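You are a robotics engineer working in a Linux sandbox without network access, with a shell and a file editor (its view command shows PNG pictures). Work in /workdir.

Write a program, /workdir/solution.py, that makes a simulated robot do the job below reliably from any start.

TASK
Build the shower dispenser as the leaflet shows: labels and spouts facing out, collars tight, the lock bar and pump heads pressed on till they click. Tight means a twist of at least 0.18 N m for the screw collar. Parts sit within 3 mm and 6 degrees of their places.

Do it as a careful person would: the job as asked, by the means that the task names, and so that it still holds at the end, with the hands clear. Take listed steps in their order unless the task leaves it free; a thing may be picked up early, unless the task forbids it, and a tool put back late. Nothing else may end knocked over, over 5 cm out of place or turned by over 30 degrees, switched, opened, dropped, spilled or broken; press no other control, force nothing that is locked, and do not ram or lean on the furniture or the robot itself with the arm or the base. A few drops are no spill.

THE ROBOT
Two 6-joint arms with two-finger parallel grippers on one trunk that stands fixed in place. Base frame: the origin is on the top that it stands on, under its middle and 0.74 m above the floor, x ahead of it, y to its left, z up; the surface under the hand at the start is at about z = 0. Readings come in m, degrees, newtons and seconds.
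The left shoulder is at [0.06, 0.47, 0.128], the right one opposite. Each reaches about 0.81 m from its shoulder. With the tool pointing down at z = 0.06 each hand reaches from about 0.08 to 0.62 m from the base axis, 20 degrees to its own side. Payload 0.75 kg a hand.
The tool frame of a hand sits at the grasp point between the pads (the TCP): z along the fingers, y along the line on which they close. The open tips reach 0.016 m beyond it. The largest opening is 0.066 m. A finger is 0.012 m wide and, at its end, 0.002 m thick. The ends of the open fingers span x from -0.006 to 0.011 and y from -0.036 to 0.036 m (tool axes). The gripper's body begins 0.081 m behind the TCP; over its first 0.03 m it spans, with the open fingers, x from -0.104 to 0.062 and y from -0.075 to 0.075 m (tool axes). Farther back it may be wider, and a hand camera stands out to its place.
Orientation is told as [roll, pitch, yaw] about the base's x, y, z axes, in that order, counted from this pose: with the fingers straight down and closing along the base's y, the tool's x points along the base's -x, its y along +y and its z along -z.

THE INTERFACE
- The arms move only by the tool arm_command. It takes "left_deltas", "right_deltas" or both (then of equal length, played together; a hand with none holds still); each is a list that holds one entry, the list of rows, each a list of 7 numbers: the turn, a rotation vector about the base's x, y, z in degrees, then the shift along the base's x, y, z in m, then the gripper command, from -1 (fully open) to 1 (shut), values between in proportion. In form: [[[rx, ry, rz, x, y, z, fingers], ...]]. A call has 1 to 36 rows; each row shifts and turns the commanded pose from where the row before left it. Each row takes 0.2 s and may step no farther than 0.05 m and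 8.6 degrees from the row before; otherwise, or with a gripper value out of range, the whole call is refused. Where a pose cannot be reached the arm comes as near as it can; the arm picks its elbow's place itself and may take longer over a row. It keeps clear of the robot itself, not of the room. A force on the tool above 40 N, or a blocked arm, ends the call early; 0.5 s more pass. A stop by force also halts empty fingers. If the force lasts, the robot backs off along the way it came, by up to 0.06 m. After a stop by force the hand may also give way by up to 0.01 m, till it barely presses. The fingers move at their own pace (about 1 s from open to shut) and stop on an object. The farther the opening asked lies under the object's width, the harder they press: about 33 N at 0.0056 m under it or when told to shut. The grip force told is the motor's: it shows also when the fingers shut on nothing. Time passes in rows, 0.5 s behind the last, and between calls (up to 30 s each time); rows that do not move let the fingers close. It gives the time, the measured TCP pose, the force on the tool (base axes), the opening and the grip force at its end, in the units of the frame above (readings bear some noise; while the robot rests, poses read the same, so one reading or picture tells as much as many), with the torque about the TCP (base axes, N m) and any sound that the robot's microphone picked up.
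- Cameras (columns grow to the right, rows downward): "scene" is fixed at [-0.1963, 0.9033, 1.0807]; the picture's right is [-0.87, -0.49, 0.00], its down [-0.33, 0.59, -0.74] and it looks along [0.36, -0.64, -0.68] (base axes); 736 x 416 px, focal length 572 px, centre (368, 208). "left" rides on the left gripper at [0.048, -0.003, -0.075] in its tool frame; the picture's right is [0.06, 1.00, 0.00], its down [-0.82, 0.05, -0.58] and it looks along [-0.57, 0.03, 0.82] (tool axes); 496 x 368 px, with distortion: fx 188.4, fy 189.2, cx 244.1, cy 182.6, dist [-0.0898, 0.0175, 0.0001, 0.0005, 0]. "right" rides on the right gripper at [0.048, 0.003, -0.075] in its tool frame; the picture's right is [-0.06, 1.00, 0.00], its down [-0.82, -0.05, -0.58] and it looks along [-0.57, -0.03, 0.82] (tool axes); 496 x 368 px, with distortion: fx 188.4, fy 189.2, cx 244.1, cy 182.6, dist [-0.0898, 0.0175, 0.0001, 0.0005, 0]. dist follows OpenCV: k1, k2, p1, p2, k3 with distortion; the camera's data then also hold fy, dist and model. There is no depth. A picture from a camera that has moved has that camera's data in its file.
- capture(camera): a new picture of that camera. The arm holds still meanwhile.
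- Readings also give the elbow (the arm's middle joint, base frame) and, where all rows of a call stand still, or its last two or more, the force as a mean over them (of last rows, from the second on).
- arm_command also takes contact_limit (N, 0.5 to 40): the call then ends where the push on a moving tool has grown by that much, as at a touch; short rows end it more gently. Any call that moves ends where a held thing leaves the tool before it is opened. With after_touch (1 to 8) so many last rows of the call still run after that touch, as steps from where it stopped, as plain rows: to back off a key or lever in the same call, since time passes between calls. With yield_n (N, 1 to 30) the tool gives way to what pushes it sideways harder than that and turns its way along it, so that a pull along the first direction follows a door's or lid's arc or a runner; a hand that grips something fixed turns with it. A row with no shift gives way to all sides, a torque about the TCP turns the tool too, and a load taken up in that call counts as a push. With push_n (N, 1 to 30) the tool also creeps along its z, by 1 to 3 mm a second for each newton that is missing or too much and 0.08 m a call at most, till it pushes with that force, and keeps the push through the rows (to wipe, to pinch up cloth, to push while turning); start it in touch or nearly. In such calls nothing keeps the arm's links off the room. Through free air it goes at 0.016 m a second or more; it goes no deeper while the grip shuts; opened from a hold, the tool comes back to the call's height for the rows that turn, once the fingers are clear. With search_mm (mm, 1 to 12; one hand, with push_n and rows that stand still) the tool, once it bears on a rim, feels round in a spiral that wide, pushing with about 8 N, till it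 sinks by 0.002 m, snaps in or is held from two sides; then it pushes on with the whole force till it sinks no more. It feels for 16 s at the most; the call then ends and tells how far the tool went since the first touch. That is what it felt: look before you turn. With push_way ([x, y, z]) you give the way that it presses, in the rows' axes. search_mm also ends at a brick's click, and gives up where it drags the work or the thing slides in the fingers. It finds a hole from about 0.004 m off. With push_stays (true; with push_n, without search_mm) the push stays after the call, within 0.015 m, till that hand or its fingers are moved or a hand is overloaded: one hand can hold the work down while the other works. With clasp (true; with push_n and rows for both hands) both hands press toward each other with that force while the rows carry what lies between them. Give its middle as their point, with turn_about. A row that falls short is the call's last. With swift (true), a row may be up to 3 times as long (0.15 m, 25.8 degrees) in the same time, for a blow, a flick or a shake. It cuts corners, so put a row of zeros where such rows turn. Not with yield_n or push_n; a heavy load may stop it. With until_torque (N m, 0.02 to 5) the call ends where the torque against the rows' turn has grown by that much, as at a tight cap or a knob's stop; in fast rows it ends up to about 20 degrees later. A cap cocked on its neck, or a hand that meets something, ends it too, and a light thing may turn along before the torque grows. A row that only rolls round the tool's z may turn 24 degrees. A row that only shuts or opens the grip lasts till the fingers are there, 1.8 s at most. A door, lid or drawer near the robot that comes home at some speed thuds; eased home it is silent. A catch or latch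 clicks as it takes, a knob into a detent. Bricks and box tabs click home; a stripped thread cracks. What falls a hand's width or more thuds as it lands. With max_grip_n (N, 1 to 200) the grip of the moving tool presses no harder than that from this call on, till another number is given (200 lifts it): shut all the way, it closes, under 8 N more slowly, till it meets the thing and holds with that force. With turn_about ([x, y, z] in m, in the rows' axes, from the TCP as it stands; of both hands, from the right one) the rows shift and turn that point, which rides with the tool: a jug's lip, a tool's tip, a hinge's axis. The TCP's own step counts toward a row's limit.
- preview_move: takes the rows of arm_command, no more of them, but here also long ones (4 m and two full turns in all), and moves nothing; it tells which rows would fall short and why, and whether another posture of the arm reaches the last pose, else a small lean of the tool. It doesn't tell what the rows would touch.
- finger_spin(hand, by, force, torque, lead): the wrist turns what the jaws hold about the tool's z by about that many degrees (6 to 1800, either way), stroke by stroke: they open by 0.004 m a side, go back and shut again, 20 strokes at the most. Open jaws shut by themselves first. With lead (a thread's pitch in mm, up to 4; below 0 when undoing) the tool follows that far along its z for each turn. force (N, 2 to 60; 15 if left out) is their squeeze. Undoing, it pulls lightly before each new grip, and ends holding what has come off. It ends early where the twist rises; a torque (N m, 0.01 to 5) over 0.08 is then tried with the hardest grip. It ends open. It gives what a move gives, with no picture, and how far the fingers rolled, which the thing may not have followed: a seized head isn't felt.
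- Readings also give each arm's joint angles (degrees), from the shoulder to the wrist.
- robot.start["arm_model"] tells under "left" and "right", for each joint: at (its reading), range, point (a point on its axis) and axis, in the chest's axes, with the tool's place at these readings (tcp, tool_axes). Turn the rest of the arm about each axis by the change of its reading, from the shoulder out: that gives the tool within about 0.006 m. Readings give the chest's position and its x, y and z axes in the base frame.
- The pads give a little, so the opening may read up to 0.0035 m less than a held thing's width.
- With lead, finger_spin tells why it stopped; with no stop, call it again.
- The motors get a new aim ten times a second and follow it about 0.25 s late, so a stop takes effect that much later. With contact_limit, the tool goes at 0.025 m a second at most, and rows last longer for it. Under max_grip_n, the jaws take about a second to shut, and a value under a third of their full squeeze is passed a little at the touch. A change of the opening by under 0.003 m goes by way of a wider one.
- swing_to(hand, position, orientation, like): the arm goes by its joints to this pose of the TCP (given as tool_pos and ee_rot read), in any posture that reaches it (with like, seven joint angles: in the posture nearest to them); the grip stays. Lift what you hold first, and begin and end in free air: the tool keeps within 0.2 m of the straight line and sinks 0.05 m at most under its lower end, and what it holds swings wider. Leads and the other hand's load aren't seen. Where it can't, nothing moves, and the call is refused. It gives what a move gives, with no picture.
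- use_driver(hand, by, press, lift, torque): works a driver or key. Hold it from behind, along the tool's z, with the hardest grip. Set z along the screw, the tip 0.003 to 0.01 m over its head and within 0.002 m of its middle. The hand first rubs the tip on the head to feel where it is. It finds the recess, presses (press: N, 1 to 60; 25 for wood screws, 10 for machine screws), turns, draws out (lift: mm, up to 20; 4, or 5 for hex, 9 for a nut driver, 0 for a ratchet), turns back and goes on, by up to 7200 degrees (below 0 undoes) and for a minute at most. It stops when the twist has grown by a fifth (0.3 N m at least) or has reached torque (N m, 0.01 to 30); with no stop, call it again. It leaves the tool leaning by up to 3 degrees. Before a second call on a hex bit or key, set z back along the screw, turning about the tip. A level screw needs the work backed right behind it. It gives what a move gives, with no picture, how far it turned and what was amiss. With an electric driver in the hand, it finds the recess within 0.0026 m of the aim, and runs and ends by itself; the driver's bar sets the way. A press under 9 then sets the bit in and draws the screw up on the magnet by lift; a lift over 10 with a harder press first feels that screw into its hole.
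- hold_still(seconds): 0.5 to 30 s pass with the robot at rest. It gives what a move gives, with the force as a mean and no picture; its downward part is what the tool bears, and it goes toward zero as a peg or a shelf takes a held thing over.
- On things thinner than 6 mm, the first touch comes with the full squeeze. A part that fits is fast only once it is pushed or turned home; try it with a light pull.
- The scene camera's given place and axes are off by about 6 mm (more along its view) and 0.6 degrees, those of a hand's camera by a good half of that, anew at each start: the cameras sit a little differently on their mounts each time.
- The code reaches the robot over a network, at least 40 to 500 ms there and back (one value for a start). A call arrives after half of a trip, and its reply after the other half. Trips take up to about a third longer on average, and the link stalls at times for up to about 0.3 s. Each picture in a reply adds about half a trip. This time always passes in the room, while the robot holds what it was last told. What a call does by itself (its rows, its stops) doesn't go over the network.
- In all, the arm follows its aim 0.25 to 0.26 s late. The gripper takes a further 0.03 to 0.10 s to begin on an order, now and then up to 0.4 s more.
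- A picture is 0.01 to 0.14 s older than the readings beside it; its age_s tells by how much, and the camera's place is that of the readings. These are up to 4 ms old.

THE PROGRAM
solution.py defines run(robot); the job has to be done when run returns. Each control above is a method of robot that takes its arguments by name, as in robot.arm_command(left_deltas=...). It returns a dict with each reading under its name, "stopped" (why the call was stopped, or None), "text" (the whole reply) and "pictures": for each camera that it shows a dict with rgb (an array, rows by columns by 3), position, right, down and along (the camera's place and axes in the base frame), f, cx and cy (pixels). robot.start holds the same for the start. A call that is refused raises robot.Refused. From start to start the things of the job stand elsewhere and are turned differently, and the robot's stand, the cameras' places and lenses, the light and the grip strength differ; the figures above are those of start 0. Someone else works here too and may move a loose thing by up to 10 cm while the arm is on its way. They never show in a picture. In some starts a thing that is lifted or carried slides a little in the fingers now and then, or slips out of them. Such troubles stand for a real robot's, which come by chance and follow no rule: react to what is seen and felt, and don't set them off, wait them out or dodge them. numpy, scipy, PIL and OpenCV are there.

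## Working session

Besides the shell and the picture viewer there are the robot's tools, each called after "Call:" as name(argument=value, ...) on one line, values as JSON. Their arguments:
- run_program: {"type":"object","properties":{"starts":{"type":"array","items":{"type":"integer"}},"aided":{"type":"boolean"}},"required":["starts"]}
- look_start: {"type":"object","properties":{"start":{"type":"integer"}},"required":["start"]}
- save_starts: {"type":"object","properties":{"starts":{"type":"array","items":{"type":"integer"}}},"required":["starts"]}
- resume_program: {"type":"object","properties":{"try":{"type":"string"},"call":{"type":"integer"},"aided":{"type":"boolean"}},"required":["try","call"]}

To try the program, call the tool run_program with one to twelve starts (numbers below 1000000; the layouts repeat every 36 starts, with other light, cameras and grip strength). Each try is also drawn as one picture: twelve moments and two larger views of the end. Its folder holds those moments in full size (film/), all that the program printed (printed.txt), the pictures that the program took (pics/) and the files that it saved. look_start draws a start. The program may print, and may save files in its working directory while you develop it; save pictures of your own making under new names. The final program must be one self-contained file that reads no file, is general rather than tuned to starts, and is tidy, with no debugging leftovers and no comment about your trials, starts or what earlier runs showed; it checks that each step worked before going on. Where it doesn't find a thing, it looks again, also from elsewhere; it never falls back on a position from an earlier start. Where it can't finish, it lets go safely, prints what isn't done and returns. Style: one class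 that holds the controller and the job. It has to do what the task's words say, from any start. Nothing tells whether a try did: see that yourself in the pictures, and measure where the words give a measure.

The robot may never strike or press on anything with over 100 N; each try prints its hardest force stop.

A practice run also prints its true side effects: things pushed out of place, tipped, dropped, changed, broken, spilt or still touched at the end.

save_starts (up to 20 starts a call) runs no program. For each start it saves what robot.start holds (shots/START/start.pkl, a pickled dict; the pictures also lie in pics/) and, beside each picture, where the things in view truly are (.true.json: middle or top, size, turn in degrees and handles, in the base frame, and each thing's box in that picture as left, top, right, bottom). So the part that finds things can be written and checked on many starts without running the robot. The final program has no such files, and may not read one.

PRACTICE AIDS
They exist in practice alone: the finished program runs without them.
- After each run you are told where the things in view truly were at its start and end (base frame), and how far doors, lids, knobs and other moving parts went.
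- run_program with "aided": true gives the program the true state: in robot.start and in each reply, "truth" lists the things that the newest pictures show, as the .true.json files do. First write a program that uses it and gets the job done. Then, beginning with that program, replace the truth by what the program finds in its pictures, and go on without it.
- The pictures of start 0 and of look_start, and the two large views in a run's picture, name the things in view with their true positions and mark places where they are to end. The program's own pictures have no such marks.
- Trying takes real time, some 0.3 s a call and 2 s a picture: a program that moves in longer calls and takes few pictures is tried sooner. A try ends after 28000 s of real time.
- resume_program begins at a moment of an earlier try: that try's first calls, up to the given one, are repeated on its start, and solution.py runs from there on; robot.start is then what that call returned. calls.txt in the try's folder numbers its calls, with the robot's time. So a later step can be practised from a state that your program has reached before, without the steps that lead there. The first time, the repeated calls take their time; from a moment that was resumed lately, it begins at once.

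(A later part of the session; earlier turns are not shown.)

```bash
cd /workdir/dev; python3 pc.py 044_start139 98 131; cat pc.py; cat ../src/o_move.py
```

```text
98 [0.4536, -0.1216, 0.2359]
102 [0.385, 0.0728, 0.2508]
104 [0.3883, 0.073, 0.2315]
111 [0.3876, 0.0741, 0.2381]
119 [0.3924, -0.0976, 0.2962]
121 [0.1873, -0.0586, 0.2791]
123 [0.241, -0.0424, 0.3186]
125 [0.0647, -0.1582, 0.3177]
127 [0.4488, -0.6157, 0.2811]
130 [0.1939, 0.6068, 0.2787]
"python3 pc.py RUN from to : pictures of a clean run by call number"
from rp import *
import rp
def allpics(run): return [f for f in sorted(glob.glob(f'/workdir/runs/{run}/pics/*.png'),key=lambda f:int(os.path.basename(f).split('_')[0])) if int(os.path.basename(f).split('_')[0]) and 'scene' not in f]
def bycall(run):
    return dict(zip([int(l.split()[0]) for l in open(f'/workdir/runs/{run}/calls.txt') if 'capture' in l],allpics(run)))
if __name__=='__main__':
    P=bycall(sys.argv[1]);K=[k for k in P if int(sys.argv[2])<=k<=int(sys.argv[3])]
    for k in K: print(k,json.load(open(P[k][:-3]+'json'))['position'])
    mont([cv2.imread(P[k]) for k in K],min(4,len(K)),'/workdir/v/a.png',[str(k) for k in K])

    # -- choosing moves

    def place_of(self, kind, bay):
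        """Where a part of a bay belongs and what it sits on there, or None while that is missing."""
        if kind in BAYS or kind == "bar":
            return self.cradle.pose @ frame(POST_TOP * UP if kind == "bar" else (0, BAYS[kind], CRADLE_FLOOR)), self.cradle
        seat = self.built.get((bay if kind == "pump" else "pump", bay))
        height = {"pump": BOTTLE_TOP, "collar": THREAD_START, "head": HEAD_SEAT}[kind]
        return seat and (upright(carry(seat.pose, height * UP), yaw_of(self.cradle.pose)), seat)

    def free_seats(self, kind):
        """The empty places, other than the table, where a thing of a kind can sit."""
        places = [self.place_of(kind, bay) for bay in (BAYS if INVENTORY[kind] > 1 else [kind])] if kind in PARTS else []
        if kind == "pump":
            places += [(rack.pose @ frame((0, k * RACK_PITCH, RACK_TOP)), rack) for rack in self.every("rack") for k in (-1, 0, 1)]
        taken = [thing.pose for thing in self.every(kind) if all(thing is not arm.held for arm in self.arms.values())]
        return [place for place in places if place and all(apart(place[0], pose) > 0.02 for pose in taken)]

    def spots(self, thing):
        """Places where a thing can wait: poses, each with the thing that it would sit on."""
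        if thing.kind == "pump":
            return self.free_seats("pump")
        poses = upright(self.random.uniform((0.08, -0.4, 0), (0.48, 0.4, 0), (1500, 3)), self.random.uniform(-np.pi, np.pi, 1500))
        if lean_of(thing.pose) > 45 * DEG:
            poses[::2] = poses[::2] @ shifted(thing.pose, thing.pose[:3, 3] * (-1, -1, 0))
        balls = PARTS[thing.kind].balls
        points = carry(poses, balls[:, :3]).reshape(-1, 3)
        room = np.min([distance_to(gather([other]), points) for other in self.obstacles(thing)[1:]], 0).reshape(len(poses), -1)
        poses = poses[(room - balls[:, 3]).min(1) > 0.025]
        poses = poses[np.argsort(np.abs(poses[:, 1, 3]) * self.random.uniform(0, 1, len(poses)) ** 2)]
        propped = [rest.pose @ frame(shift + (0, REST_LENGTH / 2, REST_TOP)) for rest in self.every("rest") if thing.kind == "bar"
                   for shift in np.r_[[FOOT], lattice([-0.011, 0.011], [-0.016, 0.016], [0])]]
        return [(pose, None) for pose in [*propped, *poses[:60]]]

    def grasp_costs(self, thing, pose, seat, among=True):
        """For each arm, how awkward each grasp is with the thing at a pose."""
        handling, pose = PARTS[thing.kind], raised(pose, max(-pose[2, 3], 0))
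        things, grasps = self.obstacles(thing) + [Record(shape=thing.shape, pose=pose)], handling.grasps
        places = (pose @ grasps.tool @ frame(PINCH))[:, :3, 3]
        balanced = np.linalg.norm((places - carry(pose, handling.balls[:, :3].mean(0)))[:, :2], axis=1) < 0.04
        bumps = cdist(places, self.bumps).min(1, initial=np.inf)
        risks = np.where(among & balanced, grasps.risk if seat else grasps.weak + 6 * ramp(bumps, 0.009, 0.003), np.inf)
        costs = {hand: risks + self.restless * self.random.uniform(0, 1, len(grasps)) for hand in self.arms}
        for hand, arm in self.arms.items():
            for opening in np.unique(grasps.opening[np.isfinite(costs[hand])]):
                alike = np.isfinite(costs[hand]) & (grasps.opening == opening)
                costs[hand][alike] += column_costs(arm, pose @ grasps.tool[alike], opening, handling.rise if seat else HOVER, things)
        return costs

    def best_move(self, thing, taking, leaving):
        options = [Record(arm=arm, cost=cost, take=take, leave=leave) for hand, arm in self.arms.items()
                   for cost, take, leave in [pair_grasps(PARTS[thing.kind], taking[hand], leaving[hand])]]
        return min(options, key=lambda option: option.cost)

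    def plan_move(self, thing, goal, seat):
        """The next move that brings a thing toward its goal: straight there, or to a place between."""
        taking, leaving = self.grasp_costs(thing, thing.pose, thing.seat), self.grasp_costs(thing, goal, seat)
        best = self.best_move(thing, taking, leaving)
        best.goal, best.seat = goal, seat
        sides = PARTS[thing.kind].sides
        useful = np.isfinite([*taking.values(), *leaving.values()]).any(0).reshape(-1, sides).any(1).repeat(sides)
        for spot, under in self.spots(thing) if best.cost > RELAY_COST + 1 else []:
            there = self.grasp_costs(thing, spot, under, useful)
            first = self.best_move(thing, taking, there)
            first.cost += RELAY_COST + min(self.best_move(thing, there, leaving).cost, DETOUR_COST)
            if first.cost < best.cost:
                best, first.goal, first.seat = first, spot, under
        if not np.isfinite(best.cost):
            self.lose(thing, f"no grasp brings the {thing.kind} to its place")
        return best

    # -- handling

    def reach_for(self, arm, thing, grasp, hover, point=PINCH):
        """Comes down to a grasp with the fingers open, and makes sure twice that the thing is there."""
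        self.travel(arm, motor_joints(arm, raised(thing.pose @ grasp, hover)))
        for height in (0.02, 0.011):
            fit = self.sight(thing, self.look(arm))
            if fit.match < GOOD_MATCH:
                self.lose(thing, f"the {thing.kind} is not where it was")
            thing.pose = upright(fit.pose[:3, 3], yaw_of(thing.pose)) if thing.kind == "collar" else fit.pose
            target = thing.pose @ grasp
            self.settle(arm, raised(target, self.miss(arm, target, point)[1]), point, 0.004, 3)
            self.glide(arm, raised(target, height))
        left = self.lower(arm, target, point, 0.005)
        if left > 0.004:
            self.bumps = np.vstack([self.bumps, carry(target, PINCH)])
            raise Setback(f"the fingers were held up over the {thing.kind}")
        if left > 0.0008:
            self.rise(arm, 0.001)
            target = raised(target, left + 0.001)
        self.settle(arm, target, point, 0.001, 3)

    def pick(self, arm, thing, grasp):
        """Takes a thing from above and lifts it clear; if it slides in the fingers, puts it back."""
        arm.asked = grasp.opening
        self.reach_for(arm, thing, grasp.tool, HOVER)
        self.shut_fingers(arm)
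        if not -0.007 < arm.opening - grasp.width < 0.003:
            self.lose(thing, f"the fingers missed the {thing.kind}")
        arm.held, arm.hold, arm.hold_match = thing, inverse(self.tool(arm)) @ thing.pose, 1
        arm.hold[1, 3] -= (arm.hold @ grasp.tool)[1, 3]
        self.views = [Record(**{**vars(view), "mask": cover_mask(view, [thing])}) for view in self.views]
        arm.grasp, arm.taken, place, seat, thing.seat = grasp, arm.hold, thing.pose, thing.seat, None
        self.rise(arm, PARTS[thing.kind].rise if seat else 0.03)
        self.check_hold(arm)
        if seat is None and (inverse(arm.taken) @ arm.hold)[2, 3] < -0.005:
            self.put(arm, place, None, strict=False)
            raise Setback(f"the {thing.kind} slid in the fingers")

    def vantage(self, arm, above, point):
        """Joint angles near a pose above a seat from which the held thing hides little of the seat."""
        local = carry(inverse(above), point)
        way = unit(above[:3, 0] * (1, 1, 0))
        shift = np.clip((local[0] - 0.036) / (above[:3, 0] @ way), -0.04, 0.03)
        joints = motor_joints(arm, shifted(above, np.outer(shift * np.linspace(0, 1, 9), way)))
        fine = (joint_margin(joints) > 5 * DEG) & (clearance(arm, joints, self.balls(arm), self.obstacles(arm.held)) > 0.003)
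        return joints[np.cumprod(fine[1:]).sum()]

    def approach(self, arm, goal, seat, strict):
        """Carries the held thing over its goal and looks at both. Gives the goal as it was seen."""
        rise = PARTS[arm.held.kind].rise if seat else HOVER
        self.travel(arm, self.vantage(arm, raised(goal @ inverse(arm.hold), rise + 0.004), goal[:3, 3]),
                    high=seat is not None or arm.held.kind in BAYS)
        view, sound = self.check_hold(arm)
        room = clearance(arm, motor_joints(arm, goal[None] @ inverse(arm.hold)), BODY_BALLS, self.obstacles(arm.held))
        if strict and not (sound and room > 0):
            raise Setback(f"the {arm.held.kind} sits badly in the fingers")
        if seat is not None:
            fit = self.sight(seat, view)
            if fit.match > 0.45 and fit.seen > 12:
                goal = shifted(goal, (fit.pose @ inverse(seat.pose) @ goal - goal)[:3, 3])
        self.glide(arm, raised(goal @ inverse(arm.hold), rise))
        return goal

    def insert(self, arm, goal, strict):
        """Steers the held thing down through its gates and into its seat. Tells whether it got there."""
        handling, self.sounds, passed = PARTS[arm.held.kind], [], None
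        for top, bottom, corners, within in handling.gates:
            if not self.check_hold(arm)[1] and strict:
                return False
            target, points = goal @ inverse(arm.hold), carry(arm.hold, corners)
            if passed is not None and self.miss(arm, target, carry(arm.hold, passed))[0] > 0.009:
                return False
            if self.miss(arm, target, points)[1] > top + 0.01 and self.glide(arm, raised(target, top + 0.004)):
                return False
            self.settle(arm, raised(target, top), points, within, 5)
            left = self.lower(arm, raised(target, bottom - 0.001), points, 0.005 if bottom else 0.0035)
            if bottom and left > 0.006:
                return False
            passed = corners
        if not self.feel_in(arm, target, points, handling.play):
            return False
        for force in (10, 15, 19) if handling.clicks else ():
            if not self.heard("snap") and self.miss(arm, target, points)[1] > -0.003:
                self.press(arm, force)
        return self.heard("snap") or not handling.clicks

    def feel_in(self, arm, target, points, play):
        """While a rim holds the thing up, lifts it a little and tries beside. Tells whether it sank in."""
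        axes = turn(2, yaw_of(self.tool(arm)))
        centre, hops, least = target, [], np.inf
        for _ in range(24):
            left = self.miss(arm, target, points)[1]
            if left < play or self.heard("snap"):
                return True
            if left < least - 0.0025:
                shift = np.mean(np.reshape(carry(self.tool(arm), points) - carry(target, points), (-1, 3)), 0)
                centre, hops, least = shifted(target, shift * (1, 1, 0)), list(HOPS), left
            if not hops:
                break
            spot = shifted(centre, axes @ hops.pop(0))
            self.rise(arm, 0.003)
            self.settle(arm, raised(spot, left + 0.003), points, 0.0004, 4)
            self.lower(arm, raised(spot, -0.001), points, 0.003)
        return False

    def put(self, arm, goal, seat, strict=True):
        """Sets the held thing on the table or into a seat, lets go and checks that it is there."""
        thing = arm.held
        for _ in range(3):
            seen = self.approach(arm, goal, seat, strict)
            if seat is None:
                self.glide(arm, raised(seen @ inverse(arm.hold), 0.012))
                self.lower(arm, raised(seen @ inverse(arm.hold), -0.003), stride=0.003)
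                break
            if self.insert(arm, seen, strict):
                break
            self.anchor(arm)
            if self.heard("snap"):
                break
            self.rise(arm, PARTS[thing.kind].rise - self.miss(arm, seen @ inverse(arm.hold))[1])
        else:
            raise Setback(f"the {thing.kind} does not go into its place")
        arm.held, thing.pose, thing.seat = None, goal, seat
        self.open_fingers(arm, arm.grasp.opening)
        self.rise(arm, 0.05 if seat else HOVER)
        self.confirm(thing, fast=seat is not None and PARTS[thing.kind].clicks)

    def put_aside(self, arm):
        """Sets down what an arm holds, at the handiest place where it can wait."""
        thing, handling, options = arm.held, PARTS[arm.held.kind], []
        for spot, seat in self.spots(thing):
            goals = spot @ upright((0, 0, 0), np.arange(0, 360, 15 if seat else 360) * DEG)
            costs = column_costs(arm, raised(goals @ inverse(arm.hold), 0 if seat else 0.012), arm.grasp.opening,
                                 handling.rise if seat else HOVER, self.obstacles(thing))
            options.append((costs.min() + 5 * apart(spot, self.tool(arm)), goals[costs.argmin()], seat))
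        cost, goal, seat = min(options, key=lambda option: option[0], default=(np.inf, None, None))
        if not np.isfinite(cost):
            raise Setback(f"there is no place to set the {thing.kind} down")
        self.put(arm, goal, seat, strict=False)

    def let_go(self, arm):
        """Lowers what an arm holds onto whatever lies beneath it, and opens the fingers."""
        self.lower(arm, raised(self.tool(arm), -(self.tool(arm) @ arm.hold)[2, 3]), stride=0.005)
        arm.held = None
        self.open_fingers(arm, arm.grasp.opening)
        self.rise(arm, 0.05)

    def recover(self):
        """Brings both hands, empty, into free air."""
        for arm in self.arms.values():
            if arm.held is not None:
                self.anchor(arm)
                self.check_hold(arm)
                self.put_aside(arm)
            elif np.abs(arm.joints - PARKED[arm.hand]).max() > 10 * DEG:
                self.open_fingers(arm, min(max(arm.asked, arm.opening + 0.012, 0.03), OPEN))
                self.rise(arm, np.clip(0.22 - self.tool(arm)[2, 3], 0.005, 0.05))

    # -- the job

    def sits_right(self, thing, goal):
        error = step_between(goal, thing.pose)
        askew = 0 if thing.kind not in BAYS else abs(error[2]) if thing.faced else np.pi
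        return thing.seat is not None and apart(thing.pose, goal) < 0.008 and error[5] < 0.0035 and max(askew, lean_of(thing.pose)) < 5 * DEG

    def install(self, kind, bay):
        """Brings a part to its place in a bay, by way of a place between where it must. Gives the part."""
        for _ in range(6):
            if (kind, bay) in self.built:
                return self.built[kind, bay]
            if kind in self.last_seen or not self.loose(kind):
                self.seek(kind)
            goal, seat = self.place_of(kind, bay)
            thing = max(self.loose(kind), key=lambda one: one.pose[1, 3] + 9 * (apart(one.pose, goal) < 0.02)
                        + self.restless * self.random.uniform())
            if kind in BAYS and not thing.faced and lean_of(thing.pose) < 45 * DEG:
                self.face(thing)
            if not self.sits_right(thing, goal):
                move = self.plan_move(thing, goal, seat)
                self.pick(move.arm, thing, move.take)
                self.put(move.arm, move.goal @ move.leave.tool @ inverse(move.take.tool), move.seat)
            if self.sits_right(thing, goal):
                self.built[kind, bay] = thing
        raise Setback(f"the {kind} does not come to sit right")

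    def fit_bottle(self, bay):
        """Stands a bottle in its bay and checks that its label faces out."""
        bottle = self.install(bay, bay)
        self.views = self.views[-1:]
        self.face(bottle)
        if abs(wrapped(yaw_of(bottle.pose) - yaw_of(self.cradle.pose))) > 45 * DEG:
            del self.built[bay, bay]
            raise Setback(f"the {bay} bottle's label does not face out")

    def fit_collar(self, bay):
        """Sets a collar on a neck and screws it down, stroke by stroke, till it is tight."""
        collar = self.install("collar", bay)
        grips = tool_at(COLLAR_GRIP * UP, np.arange(0, 360, 5) * DEG)
        options = [(arm, grip, motor_joints(arm, raised(upright(collar.pose[:3, 3]) @ grip, 0.025)))
                   for arm in self.arms.values() for grip in grips]
        arm, grip, _ = max(options, key=lambda option: min(option[2][2], 60 * DEG) - abs(option[2][5] + STROKE_END))
        arm.asked, collar.pose = COLLAR_OPENING, upright(collar.pose[:3, 3])
        self.reach_for(arm, collar, grip, 0.025, FOOT)
        start, lowest = arm.joints[5], self.place_of("collar", bay)[0][2, 3] - THREAD_LENGTH
        for _ in range(12):
            if not collar.snug:
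                self.screw(arm, collar, start, lowest)
            elif self.tighten(arm, collar):
                self.rise(arm, 0.035)
                collar.seat.shape = SHAPES["capped"]
                self.confirm(collar, fast=True)
                if collar.pose[2, 3] > lowest + 0.004:
                    raise Setback("the collar is tight but not down")
                return
        self.lose(collar, "the collar does not take the thread")

    def screw(self, arm, collar, start, lowest):
        """Gives a collar one long stroke with a light grip, sinking with its thread, and notes if it runs up snug."""
        self.roll(arm, start - arm.joints[5], 8 * DEG)
        self.grip_collar(arm, collar, 0.001, 15 if collar.turned < 400 * DEG else 20)
        stroke = STROKE_END - start
        sink = np.clip(collar.pose[2, 3] - lowest, 0, THREAD_PITCH * stroke / (2 * np.pi))
        stiff = self.roll(arm, stroke, 7.5 * DEG, sink, until_torque=SNUG) or arm.twist > SNUG + 0.02
        turned = arm.joints[5] - start
        collar.turned, collar.pose = collar.turned + turned, raised(collar.pose, -sink * turned / stroke)
        collar.snug = stiff and (collar.turned > 600 * DEG or turned < 60 * DEG)
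        self.release_collar(arm, collar)

    def collar_grip(self, arm, collar):
        return tool_at(carry(collar.pose, COLLAR_GRIP * UP), yaw_of(self.tool(arm)) - np.pi)

    def grip_collar(self, arm, collar, offset, force):
        """Looks at the collar between the open fingers and grips it, this far from the roll's axis."""
        fit = self.sight(collar, self.look(arm))
        if fit.match > GOOD_MATCH:
            collar.pose = upright(fit.pose[:3, 3])
        self.settle(arm, self.collar_grip(arm, collar) @ frame((-offset, 0, 0)), FOOT)
        self.shut_fingers(arm, force)
        if abs(arm.opening - 2 * COLLAR_RADIUS + 0.001) > 0.004:
            raise Setback("the fingers missed the collar")

    def release_collar(self, arm, collar):
        """Opens the fingers and, if they have crept aside, centres them on the collar again."""
        self.open_fingers(arm, COLLAR_OPENING)
        aside = self.miss(arm, self.collar_grip(arm, collar), FOOT)[0]
        if aside > 0.011:
            raise Setback("the fingers came off the collar")
        if aside > 0.0045:
            self.settle(arm, self.collar_grip(arm, collar), FOOT, 0.002, 3)

    def tighten(self, arm, collar):
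        """Turns a collar slowly with the pads' middle and the full grip.

        It is tight when it stops the turn twice with the twist wanted, or bears that twist while the fingers slip.
        """
        self.roll(arm, min(80 * DEG - arm.joints[5], -10 * DEG), 8 * DEG)
        self.grip_collar(arm, collar, 0.0025, 200)
        tight = all("torque" in (self.roll(arm, angle, 1.2 * DEG, until_torque=TIGHT) or "") for angle in (42 * DEG, 24 * DEG))
        tight, collar.snug = tight or arm.twist > TIGHT, tight or arm.twist > SNUG + 0.04
        self.release_collar(arm, collar)
        return tight

    def fit_head(self, bay):
        """Presses a pump head on, looks where its spout points and, if need be, turns it to face out."""
        head = self.install("head", bay)
        for _ in range(5):
            view = self.look_at(carry(head.pose, SPOUT), UP, 0.13)
            fit = self.sight(head, view)
            if fit.match < GOOD_MATCH:
                continue
            head.pose = upright(head.pose[:3, 3], yaw_of(aim_spout(view, fit.pose)))
            error = wrapped(yaw_of(self.cradle.pose) - yaw_of(head.pose))
            if abs(error) < 3.2 * DEG:
                return
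            costs = self.grasp_costs(head, head.pose, head.seat)
            move = self.best_move(head, costs, costs)
            move.arm.asked = move.take.opening
            self.reach_for(move.arm, head, move.take.tool, HOVER)
            self.shut_fingers(move.arm)
            goal = nudged(head.pose, np.r_[UP * error, FOOT])
            self.glide(move.arm, goal @ inverse(head.pose) @ self.tool(move.arm))
            head.pose = goal
            self.open_fingers(move.arm, move.take.opening)
            self.rise(move.arm, 0.05)
        self.lose(head, "the spout was not seen to face out")

    def insist(self, step, tries=10):
        """Does a step, and again after each setback. Tells whether it was done."""
        for attempt in range(tries):
            self.restless = 0.25 * attempt
            try:
                if attempt:
                    self.recover()
                step()
                return True
            except (Setback, self.robot.Refused) as setback:
                print("Setback:", setback)
        return False

    def build(self):
        steps = [("looking over the table", self.survey)]
        steps += [(f"finding the {kind}", partial(self.locate, kind)) for kind in ("rack", *BAYS)]
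        steps += [(f"the {bay} bottle", partial(self.fit_bottle, bay)) for bay in BAYS]
        steps += [(f"the {bay} bottle's pump", partial(self.install, "pump", bay)) for bay in BAYS]
        steps += [(f"the {bay} bottle's collar", partial(self.fit_collar, bay)) for bay in BAYS]
        steps += [("the lock bar", partial(self.install, "bar", "bar"))]
        steps += [(f"the {bay} bottle's pump head", partial(self.fit_head, bay)) for bay in BAYS]
        while steps and self.insist(steps[0][1]):
            steps.pop(0)
        if steps and not self.insist(self.recover, 2):
            for arm in self.arms.values():
                if arm.held is not None:
                    self.insist(partial(self.let_go, arm), 1)
        self.insist(self.park, 3)
        print("Not done: " + ", ".join(name for name, _ in steps) if steps else "The dispenser is built.")

    def park(self):
        for arm in self.arms.values():
            if np.abs(arm.joints - PARKED[arm.hand]).max() > 10 * DEG:
                self.travel_alone(arm, PARKED[arm.hand])


def run(robot):
    DispenserBuilder(robot).build()
```

View /workdir/dev/v/a.png

```text
The path /workdir/dev/v/a.png does not exist. Please provide a valid path.
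```

View /workdir/v/a.png

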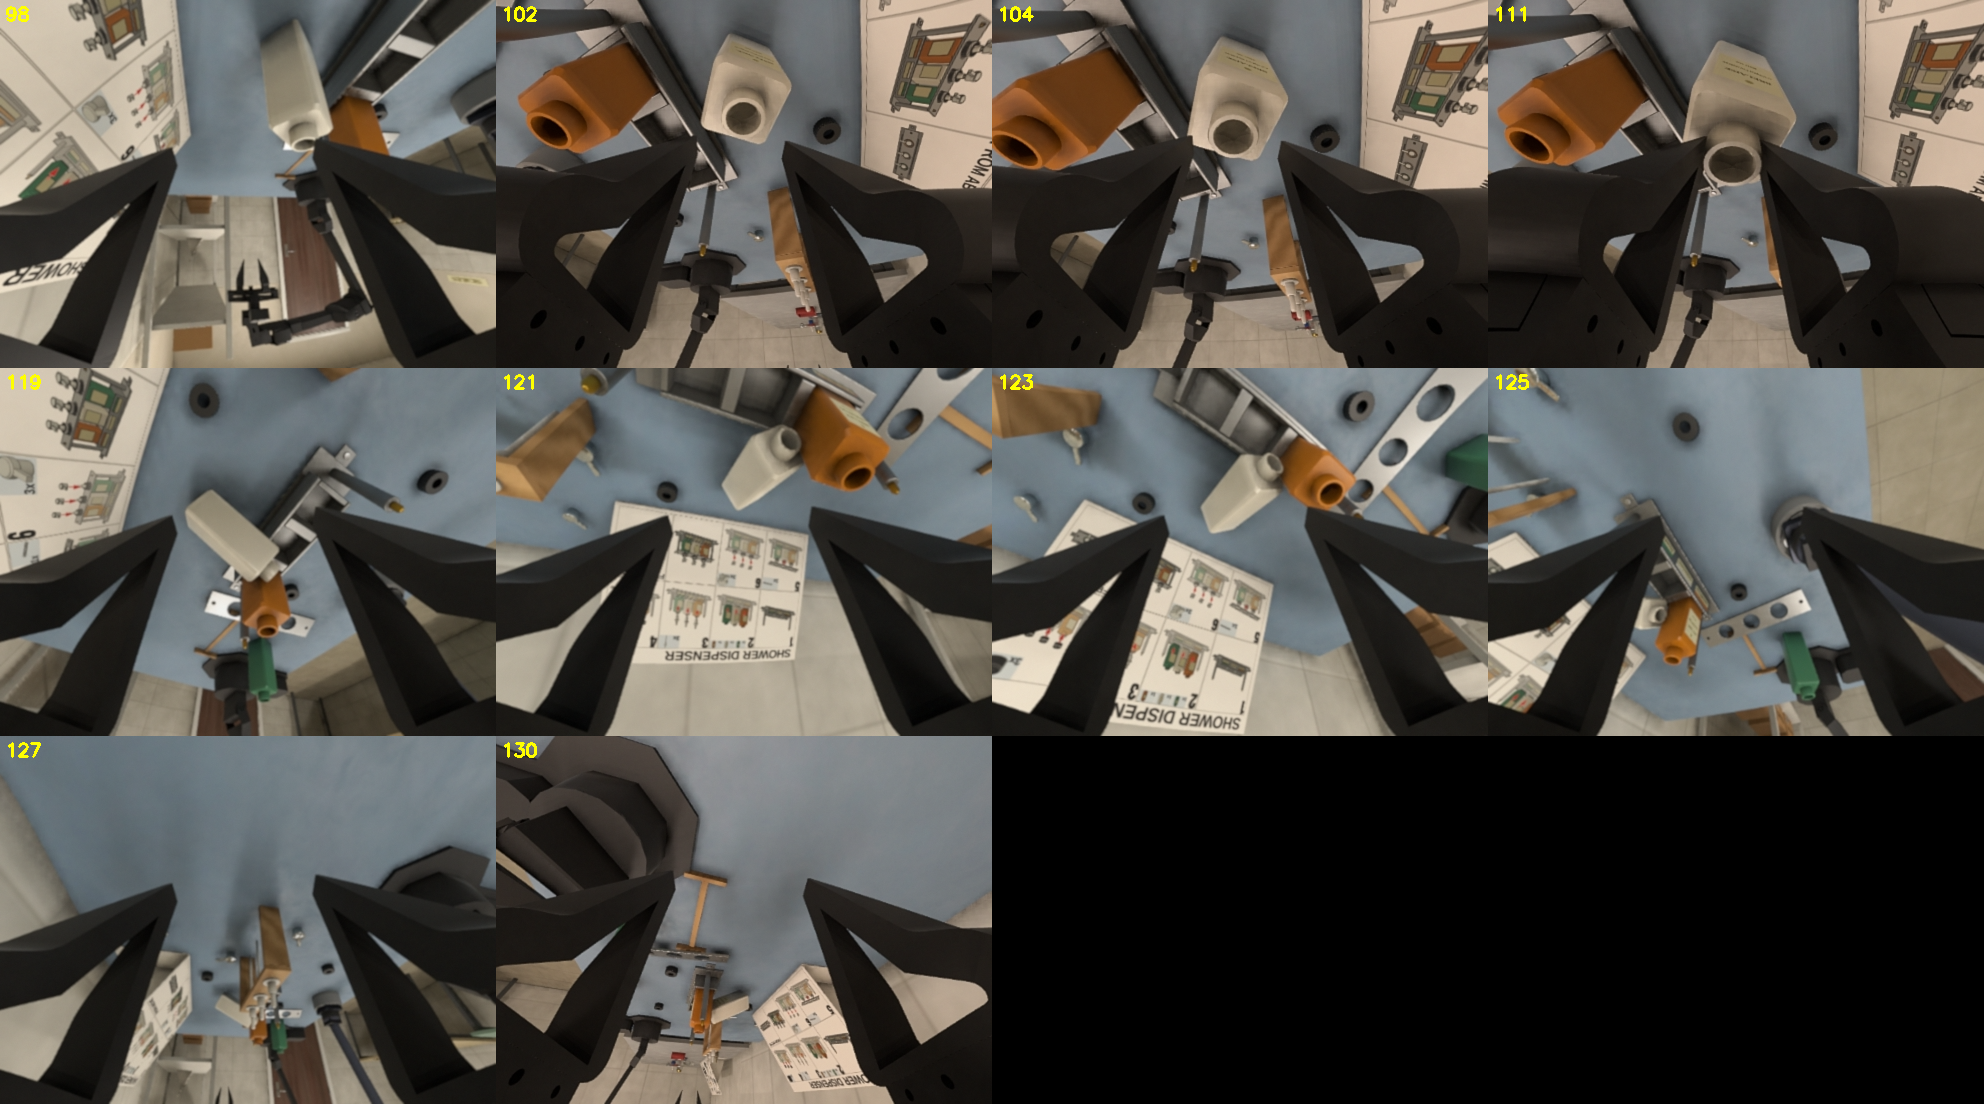

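```bash
cd /workdir; cat src/e_find.py src/n_see.py
```

```text
# ----------------------------------------------------------------- finding

COLOURS = {"orange": "orange", "white": "pale", "green": "green"}
SHAPES = {"leaflet": leaflet_shape(), "rack": rack_shape(), "pump": pump_shape(), "rest": rest_shape(),
          **{name: bottle_shape(colour) for name, colour in COLOURS.items()},
          "bar": bar_shape(), "collar": collar_shape(), "head": head_shape(), "capped": pump_shape(True)}
FALLEN = {name: fallen_shape(colour) for name, colour in COLOURS.items()}
TABLE = (-0.06, 0.66, -0.74, 0.74)
AREAS = {"leaflet": (0.45, 0.8, -0.5, 0.5)}
GOOD_MATCH = 0.55
FIRM_HOLD = [0.7 * DEG, 1 * DEG, 1.5 * DEG, 0.001, 0.0006, 0.001]
LOOSE_HOLD = [1 * DEG, 4 * DEG, 2 * DEG, 0.003, 0.0007, 0.003]
# While less than a share of a held thing's edges fits, try it swung, twisted and sunk by so much.
SLIDES = [(0.9, np.r_[lattice([0], [0], [-0.003, 0.003, 0.006, 0.009]), lattice([0], np.array([-18, -12, -6, 6, 12, 18]) * DEG, [0])]),
          (0.8, lattice(np.arange(-24, 25, 4) * DEG, [0], [0, 0.004, 0.008])),
          (GOOD_MATCH, lattice(np.arange(-50, 51, 5) * DEG, np.array([-10, 0, 10]) * DEG, [-0.004, 0, 0.005]))]
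# Weights for the log colours that put a label about 1 above its bottle's bare side.
LABEL_TINT = {"orange": (-5, 5, 0), "white": (-6, 16, -10), "green": (4.5, -4.5, 0)}


def on_table(shift, yaw=12 * DEG, lean=0.05 * DEG, height=0.0005):
    """Slack for a thing that stands on something level."""
    return np.array([lean, lean, yaw, shift, shift, height])


def facing(views, pose, limit=0.5, most=8):
    """The pictures that show a place from nearest."""
    def distance(view):
        return np.linalg.norm(view.pose[:3, 3] - pose[:3, 3]) + 0.1 * read_map(view.mask, project(view, pose[:3, 3]))
    return sorted((view for view in views if distance(view) < limit
                   and (np.abs(project(view, pose[:3, 3]) - view.centre) < view.centre + 60).all()), key=distance)[:most]


def trial_poses(kind, pose, seated):
    """Where to begin fitting a thing that a search put at this pose, or that may sit, well or badly, in a seat there."""
    if seated:
        return [raised(pose, height) for height in (0, -0.005, 0.005, 0.01, 0.015)]
    if kind == "bar":
        return [pose @ frame(z * UP, turn(1, roll * DEG)) for z, roll in ((0, 0), (0.013, 0), (0.007, 15), (0.007, -15))]
    step, twist = SHAPES[kind].cell, 0.6 * SHAPES[kind].period / SHAPES[kind].yaws
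    return [nudged(pose, np.array([0, 0, yaw * twist, x * step, y * step, 0])) for yaw, x, y in (
        (0, 0, 0), (0, 1, 0), (0, -1, 0), (0, 0, 1), (0, 0, -1), (1, 0.6, 0.6), (-1, -0.6, 0.6), (1, -0.6, -0.6), (-1, 0.6, -0.6))]


def fit_thing(kind, pose, views, known, seat=None):
    """The best fit of a thing's edges near a pose."""
    seated = seat is not None and seat.kind != "rack"
    slack = on_table(0.008, 6 * DEG, 6 * DEG, 0.006) if kind == "bar" else on_table(2 * SHAPES[kind].cell)
    slack = on_table(0.003, 12 * DEG, 4 * DEG, 0.003) if seated else slack
    views, best = facing(views, pose, 0.65 if kind == "leaflet" else 0.5), None
    for start in trial_poses(kind, pose, seated):
        fit = fit_pose(Record(shape=SHAPES[kind], pose=start), views, slack, known, (7, 5, 3.5, 2.5, 2, 1.5))
        if best is None or fit.match > best.match:
            best = fit
        if best.match > 0.75:
            break
    return Record(kind=kind, shape=SHAPES[kind], **vars(best))


def convincing(thing):
    return thing.match > GOOD_MATCH and thing.seen > 0.4 * len(thing.shape.edges)


def coverage(view, points, things):
    """How well (0 to 1) a picture shows each point."""
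    eye = view.pose[:3, 3]
    return (ramp(np.linalg.norm(points - eye, axis=1), 0.5, 0.3) * (1 - read_map(view.mask, project(view, points)))
            * ~hidden_by(gather(things), eye, points))


def find(kind, views, known, wanted):
    """Up to so many things of a kind that the pictures show, other than the known things.

    A thing must match the better, the less is seen of it. Much looks a little like a small part, so that must also stand free.
    """
    masks, found, small = [cover_mask(view, known) for view in views], [], kind in ("collar", "head")
    for guess in search(SHAPES[kind], views, masks, AREAS.get(kind, TABLE), wanted + 4, known + FIXTURES[1:] if small else ()):
        if len(found) < wanted and guess.score > 0.25 and all(apart(guess.pose, one.pose) > 0.024 for one in found):
            thing = fit_thing(kind, guess.pose, views, known)
            if (convincing(thing) and thing.match > (0.6 if small else 0.52) + 8 / thing.seen
                    and all(apart(thing.pose, one.pose) > 0.02 for one in found)):
                found.append(thing)
    return found


def neck_sign(kind, pose, view):
    """Whether a picture shows a lying bottle's neck where a pose puts it: from -1 (no) over 0 (hidden) to 1 (yes)."""
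    mask = view.mask.copy()
    paint_hull(view, mask, carry(pose, lattice([-0.026, 0.026], [-0.026, 0.026], [0, BOTTLE_SHOULDER])))
    pixels = project(view, carry(pose, lattice([-0.005, 0.005], [-0.005, 0.005], [0.13, 0.134, 0.138])))
    return np.mean((read_map(view.colours[COLOURS[kind]], pixels) / 127.5 - 1) * (read_map(mask, pixels) == 0))


def find_fallen(kind, views, known):
    """A bottle that a picture shows lying on its side, with its neck plainly at one end, or None."""
    found = []
    for guess in search(FALLEN[kind], views, [cover_mask(view, known) for view in views], TABLE, 2):
        starts = [guess.pose @ upright((0, 0, 0), yaw) @ frame((x, y, BOTTLE_HALF), turn(1, 90 * DEG))
                  for x, y, yaw in lattice([-0.072, -0.062, -0.052], [-0.005, 0.005], [0, np.pi])]
        for view in facing(views, guess.pose, most=3) if guess.score > 0.6 else ():
            fit = max((fit_pose(Record(shape=SHAPES[kind], pose=start), [view], on_table(0.01, 8 * DEG, DEG, 0.002), known,
                                (9, 7, 5, 3.5, 2.5, 2, 1.5)) for start in starts), key=lambda one: one.proof)
            turned = fit.pose @ frame(BOTTLE_SHOULDER * UP, turn(0, np.pi))
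            sign = neck_sign(kind, fit.pose, view) - neck_sign(kind, turned, view)
            if fit.proof > 15 and abs(sign) > 0.7:
                found.append(Record(kind=kind, shape=SHAPES[kind], pose=fit.pose if sign > 0 else turned, proof=fit.proof))
    return max(found, key=lambda one: one.proof, default=None)


def aim_spout(view, pose):
    """A head's pose, turned to where the picture is most alike on both sides of its shiny spout's axis."""
    poses = pose @ upright((0, 0, 0), np.arange(-7, 7.1, 0.25) * DEG)
    axes = carry(poses, between((-0.017, 0, 0.018), (-0.035, 0, 0.018), 12))
    across = unit(np.cross(axes[:, -1:] - axes[:, :1], view.pose[:3, 3] - axes))
    pixels = project(view, axes[:, :, None] + across[:, :, None] * np.linspace(-0.004, 0.004, 31)[:, None])
    profiles = cv2.remap(view.image.astype(np.float32), pixels.reshape(len(poses), -1, 2).astype(np.float32), None, cv2.INTER_CUBIC)
    slopes = np.diff(profiles.reshape(*pixels.shape[:3], 3), axis=2)
    return poses[(slopes * slopes[:, :, ::-1]).sum((1, 2, 3)).argmin()]


def label_marks(bottle):
    """For each face of a bottle, points on its label, below it and above it."""
    across = np.linspace(-0.013, 0.013, 7)
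    faces = bottle.pose @ upright((0, 0, 0), np.arange(4) * np.pi / 2)
    return [[carry(face, lattice([-0.0255], across, heights))
             for heights in (np.linspace(0.066, 0.104, 8), [0.045, 0.052], [0.115, 0.118])] for face in faces], faces


def label_scores(bottle, views, known):
    """For each face of a bottle, how like a label it looks (0 to 1), or NaN where no picture tells."""
    blockers, scores = gather(known), np.full(4, np.nan)
    for k, (marks, face) in enumerate(zip(*label_marks(bottle))):
        points, values = np.vstack(marks), []
        for view in views:
            sight = view.pose[:3, 3] - marks[0].mean(0)
            size = -sight @ face[:3, 0] / (sight @ sight)
            if (size > 0.6 and read_map(view.mask, project(view, points)).mean() < 0.1
                    and hidden_by(blockers, view.pose[:3, 3], points).mean() < 0.1):
                tint = log_colours(view.image) @ LABEL_TINT[bottle.kind]
                on, below, above = (np.median(read_map(tint, project(view, one))) for one in marks)
                values.append((ramp(on - (below + above) / 2, 0, 1), size ** 2))
        if values:
            scores[k] = np.average([value for value, _ in values], weights=[weight for _, weight in values])
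    return scores


def label_face(scores):
    """The face that bears the label, if the scores settle it."""
    if (scores > 0.65).sum() == 1 and (scores > 0.5).sum() == 1:
        return int(np.nanargmax(scores))
    if (scores < 0.35).sum() == 3 and not (scores < 0.35).all():
        return int(np.argmin(scores < 0.35))
    return None

    # -- seeing

    def survey(self):
        """Looks over the table with both hands, calibrates the arms and finds the things."""
        self.views, shift = [], self.random.uniform(-0.03, 0.03, 3) * (1, 1, 0) * min(self.restless, 1)
        for arm in self.arms.values():
            self.anchor(arm, PARKED[arm.hand])
        for arm in self.arms.values():
            side, views = SIDE[arm.hand], []
            for x, y, z, yaw, lean in SURVEY:
                self.sweep(arm, [joints_for(arm.hand, tool_at(shift + (x, y * side, z), yaw * side * DEG, lean * DEG))])
                views.append(self.picture(arm))
            self.sweep(arm, [PARKED[arm.hand]])
            arm.table = np.median([table_colour(view.image) for view in views], 0)
            arm.fingers = sight_fingers(views[:7]) or sight_fingers(views)
            if arm.fingers is None:
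                raise Setback(f"the {arm.hand} camera does not show its fingers")
            arm.mount, arm.lens = inverse(arm.fingers.seen), views[0]
            for view in views:
                view.colours = colour_maps(view.image, arm.table)
                settle_view(view, arm)
            self.views += views
        self.cradle = calibrate_on_cradle(self.arms, self.views)
        if self.cradle is None:
            raise Setback("the cradle was not found")
        self.add(self.cradle)
        for kind in INVENTORY:
            self.collect(kind)

    def add(self, thing, seat=None):
        thing.seat, thing.faced, thing.turned, thing.snug = seat, False, 0.0, False
        self.things.append(thing)

    def lose(self, thing, why):
        """Forgets where a thing is, and the pictures that show where it was."""
        self.things = [other for other in self.things if other is not thing]
        self.built = {place: other for place, other in self.built.items() if other is not thing}
        self.last_seen[thing.kind], self.views = thing.pose, []
        raise Setback(why)

    def every(self, *kinds):
        return [thing for thing in self.things if thing.kind in kinds]

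    def loose(self, kind):
        return [thing for thing in self.every(kind) if all(thing is not other for other in self.built.values())]

    def collect(self, kind):
        """Adds what the pictures show of the things of a kind that are still missing.

        One of them is looked for on top of another part only near the place where it was lost.
        """
        for pose, seat in self.free_seats(kind):
            likely = seat.seat is None or kind in self.last_seen and np.linalg.norm((pose - self.last_seen[kind])[:3, 3]) < 0.15
            if likely and len(self.every(kind)) < INVENTORY[kind]:
                thing = fit_thing(kind, pose, self.views, self.things, seat)
                if convincing(thing) and thing.match > 0.65 and thing.proof > 10 and apart(thing.pose, pose) < 0.005:
                    self.add(thing, seat)
        if kind != "pump" and len(self.every(kind)) < INVENTORY[kind]:
            for thing in find(kind, self.views, self.things, INVENTORY[kind] - len(self.every(kind))):
                self.add(thing)
        if kind in FALLEN and kind in self.last_seen and not self.every(kind):
            thing = find_fallen(kind, self.views, self.things)
            if thing is not None:
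                self.add(thing)

    def seek(self, kind):
        """Looks for a missing thing: round the place where it was last, then all over the table."""
        points = lattice(np.arange(*TABLE[:2], 0.02), np.arange(*TABLE[2:], 0.02), [0.012])
        points = np.vstack([points] + [carry(pose, SHAPES[kind].edges[::3, :3]) for pose, _ in self.free_seats(kind)])
        points = points[distance_to(gather(self.obstacles()), points) > 0.004]
        odds, known = np.full(len(points), 0.004), len(self.every(kind))
        if kind in self.last_seen:
            odds += np.exp(-np.linalg.norm(points[:, :2] - self.last_seen[kind][:2, 3], axis=1) / 0.05)
        for view in self.views:
            odds *= 1 - 0.8 * coverage(view, points, self.obstacles())
        for _ in range(16):
            self.collect(kind)
            if len(self.every(kind)) > known:
                self.last_seen.pop(kind, None)
                return
            view = self.look_at(self.random.choice(points, 80, p=odds / odds.sum()))
            odds *= 1 - 0.8 * coverage(view, points, self.obstacles())
        raise Setback(f"the {kind} was not found")

    def locate(self, kind):
        if not self.every(kind):
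            self.seek(kind)

    def look(self, arm):
        """Takes a picture and keeps it among the recent ones."""
        view = self.picture(arm)
        if arm.held is None:
            self.views = self.views[-34:] + [view]
        return view

    def look_at(self, points, normals=(0, 0, 0), distance=0.2):
        """Pictures some points from the best place that a free hand can reach."""
        normals = np.broadcast_to(normals, points.shape)
        options = [(arm, *choose_look(arm, arm.lens, points, normals, self.obstacles(), hand_balls(OPEN), distance, self.random))
                   for arm in self.arms.values() if arm.held is None]
        arm, joints, worth = max(options, key=lambda option: option[2])
        if worth == 0:
            raise Setback("no hand can look there")
        arm.asked = OPEN
        self.travel(arm, joints)
        return self.look(arm)

    def face(self, bottle):
        """Finds a bottle's label, by further looks if need be, and turns its frame to suit."""
        for _ in range(4):
            scores = label_scores(bottle, self.views, self.things)
            marks, faces = label_marks(bottle)
            if label_face(scores) is not None:
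                bottle.pose, bottle.faced = faces[label_face(scores)], True
                return
            unsure = np.flatnonzero(~(scores < 0.35)) if not (scores < 0.35).all() else range(4)
            self.look_at(np.vstack([np.vstack(marks[k])[::9] for k in unsure]),
                         np.vstack([np.tile(-faces[k, :3, 0], (len(np.vstack(marks[k])[::9]), 1)) for k in unsure]))
        self.lose(bottle, f"the {bottle.kind} bottle's label was not found")

    def sight(self, thing, view):
        """Where one picture puts a thing, going from the thing that it sits on."""
        others = [other for other in self.things if other is not thing]
        poses, slack = [thing.pose], on_table(0.004, 5 * DEG, 0.3 * DEG, 0.0008)
        if thing.kind in ("cradle", "rack"):
            slack = on_table(0.002, 0.4 * DEG, 0.3 * DEG, 0.0015)
        elif thing.seat is not None:
            under = self.sight(thing.seat, view)
            if under.match > 0.5 and under.seen > 15:
                poses.insert(0, under.pose @ inverse(thing.seat.pose) @ thing.pose)
            slack = (on_table(0.0015, 3 * DEG, 2 * DEG, 0.003) if thing.kind == "collar"
                     else on_table(0.002, 6 * DEG, 0.7 * DEG, 0.0006))
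        elif thing.kind == "bar":
            slack = on_table(0.004, 3 * DEG, 2 * DEG, 0.002)
        yaws = np.array((0, -9, 9, -18, 18) if thing.kind == "head" else (0,)) * DEG
        return max((fit_pose(Record(shape=thing.shape, pose=pose @ upright(FOOT, yaw)), [view], slack, others, (9, 6, 4, 3, 2, 1.5, 1.5))
                    for pose in poses for yaw in yaws), key=lambda fit: fit.proof)

    def confirm(self, thing, fast=False):
        """Updates a thing's pose from the hand over it, or from elsewhere. A fast thing stays on its seat's axis; another is lost if unseen."""
        fit = self.sight(thing, self.look(min(self.arms.values(), key=lambda arm: apart(self.tool(arm), thing.pose))))
        if fit.match < GOOD_MATCH or fit.seen < 12:
            fit = self.sight(thing, self.look_at(carry(thing.pose, thing.shape.edges[:, :3]), distance=0.15 if thing.seat else 0.2))
        if fit.match >= GOOD_MATCH:
            thing.pose = shifted(fit.pose, (thing.pose - fit.pose)[:3, 3] * (fast, fast, 0))
        elif not fast:
            self.lose(thing, f"the {thing.kind} is not where it was put")

    def sight_held(self, arm, view):
        """Finds how a thing is held from the hand's camera: as before, unless a slide fits clearly better.

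        A head's reflections spoil its apparent size, so its depth in the fingers is hardly judged anew.
        """
        thing, pinch, give = arm.held, view.tool @ frame(PINCH), 0.15 if arm.held.kind == "head" else 1
        lever = np.kron(np.eye(2), pinch[:3, :3]) * (1, 1, 1, 1, 1, give)
        lever[3:, :3] = np.cross(pinch[:3, :3].T, (view.tool @ arm.hold)[:3, 3] - pinch[:3, 3]).T

        def fit_from(slide, slack, reaches=(7, 5, 3.5, 2.5, 2, 1.5, 1.5)):
            pose = raised(pinch @ frame(axes=turn(1, slide[0])) @ frame(-PINCH) @ arm.hold @ frame(axes=turn(2, slide[1])), -give * slide[2])
            return fit_pose(Record(shape=thing.shape, pose=pose), [view], lever * np.square(slack) @ lever.T, reaches=reaches)

        def merit(fit):
            swing = np.linalg.norm(step_between(view.tool @ arm.hold, fit.pose)[:3] * (1, 1, 0.4))
            return fit.proof - 3 * swing / np.ptp(thing.shape.edges[:, :3], axis=0).max()

        best = max(fit_from(np.zeros(3), FIRM_HOLD, (2.5, 2, 1.5, 1.5)), fit_from(np.zeros(3), FIRM_HOLD), key=merit)
        for enough, slides in SLIDES if best.match < max(arm.hold_match - 0.06, 0.68) else ():
            if best.match < enough:
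                slid = max((fit_from(slide, LOOSE_HOLD) for slide in slides), key=merit)
                best = slid if merit(slid) > merit(best) + 4 else best
        if best.match > 0.5:
            arm.hold, arm.hold_match = inverse(view.tool) @ best.pose, best.match
        thing.pose = view.tool @ arm.hold
        return best

    def check_hold(self, arm):
        """Looks at the held thing. Gives the picture, and whether it shows the thing sitting much as it was taken."""
        view = self.look(arm)
        fit = self.sight_held(arm, view)
        if fit.match <= 0.5:
            self.rise(arm, 0.015)
            view = self.look(arm)
            fit = self.sight_held(arm, view)
        return view, fit.match > 0.5 and lean_of(inverse(arm.taken) @ arm.hold) < 14 * DEG
```

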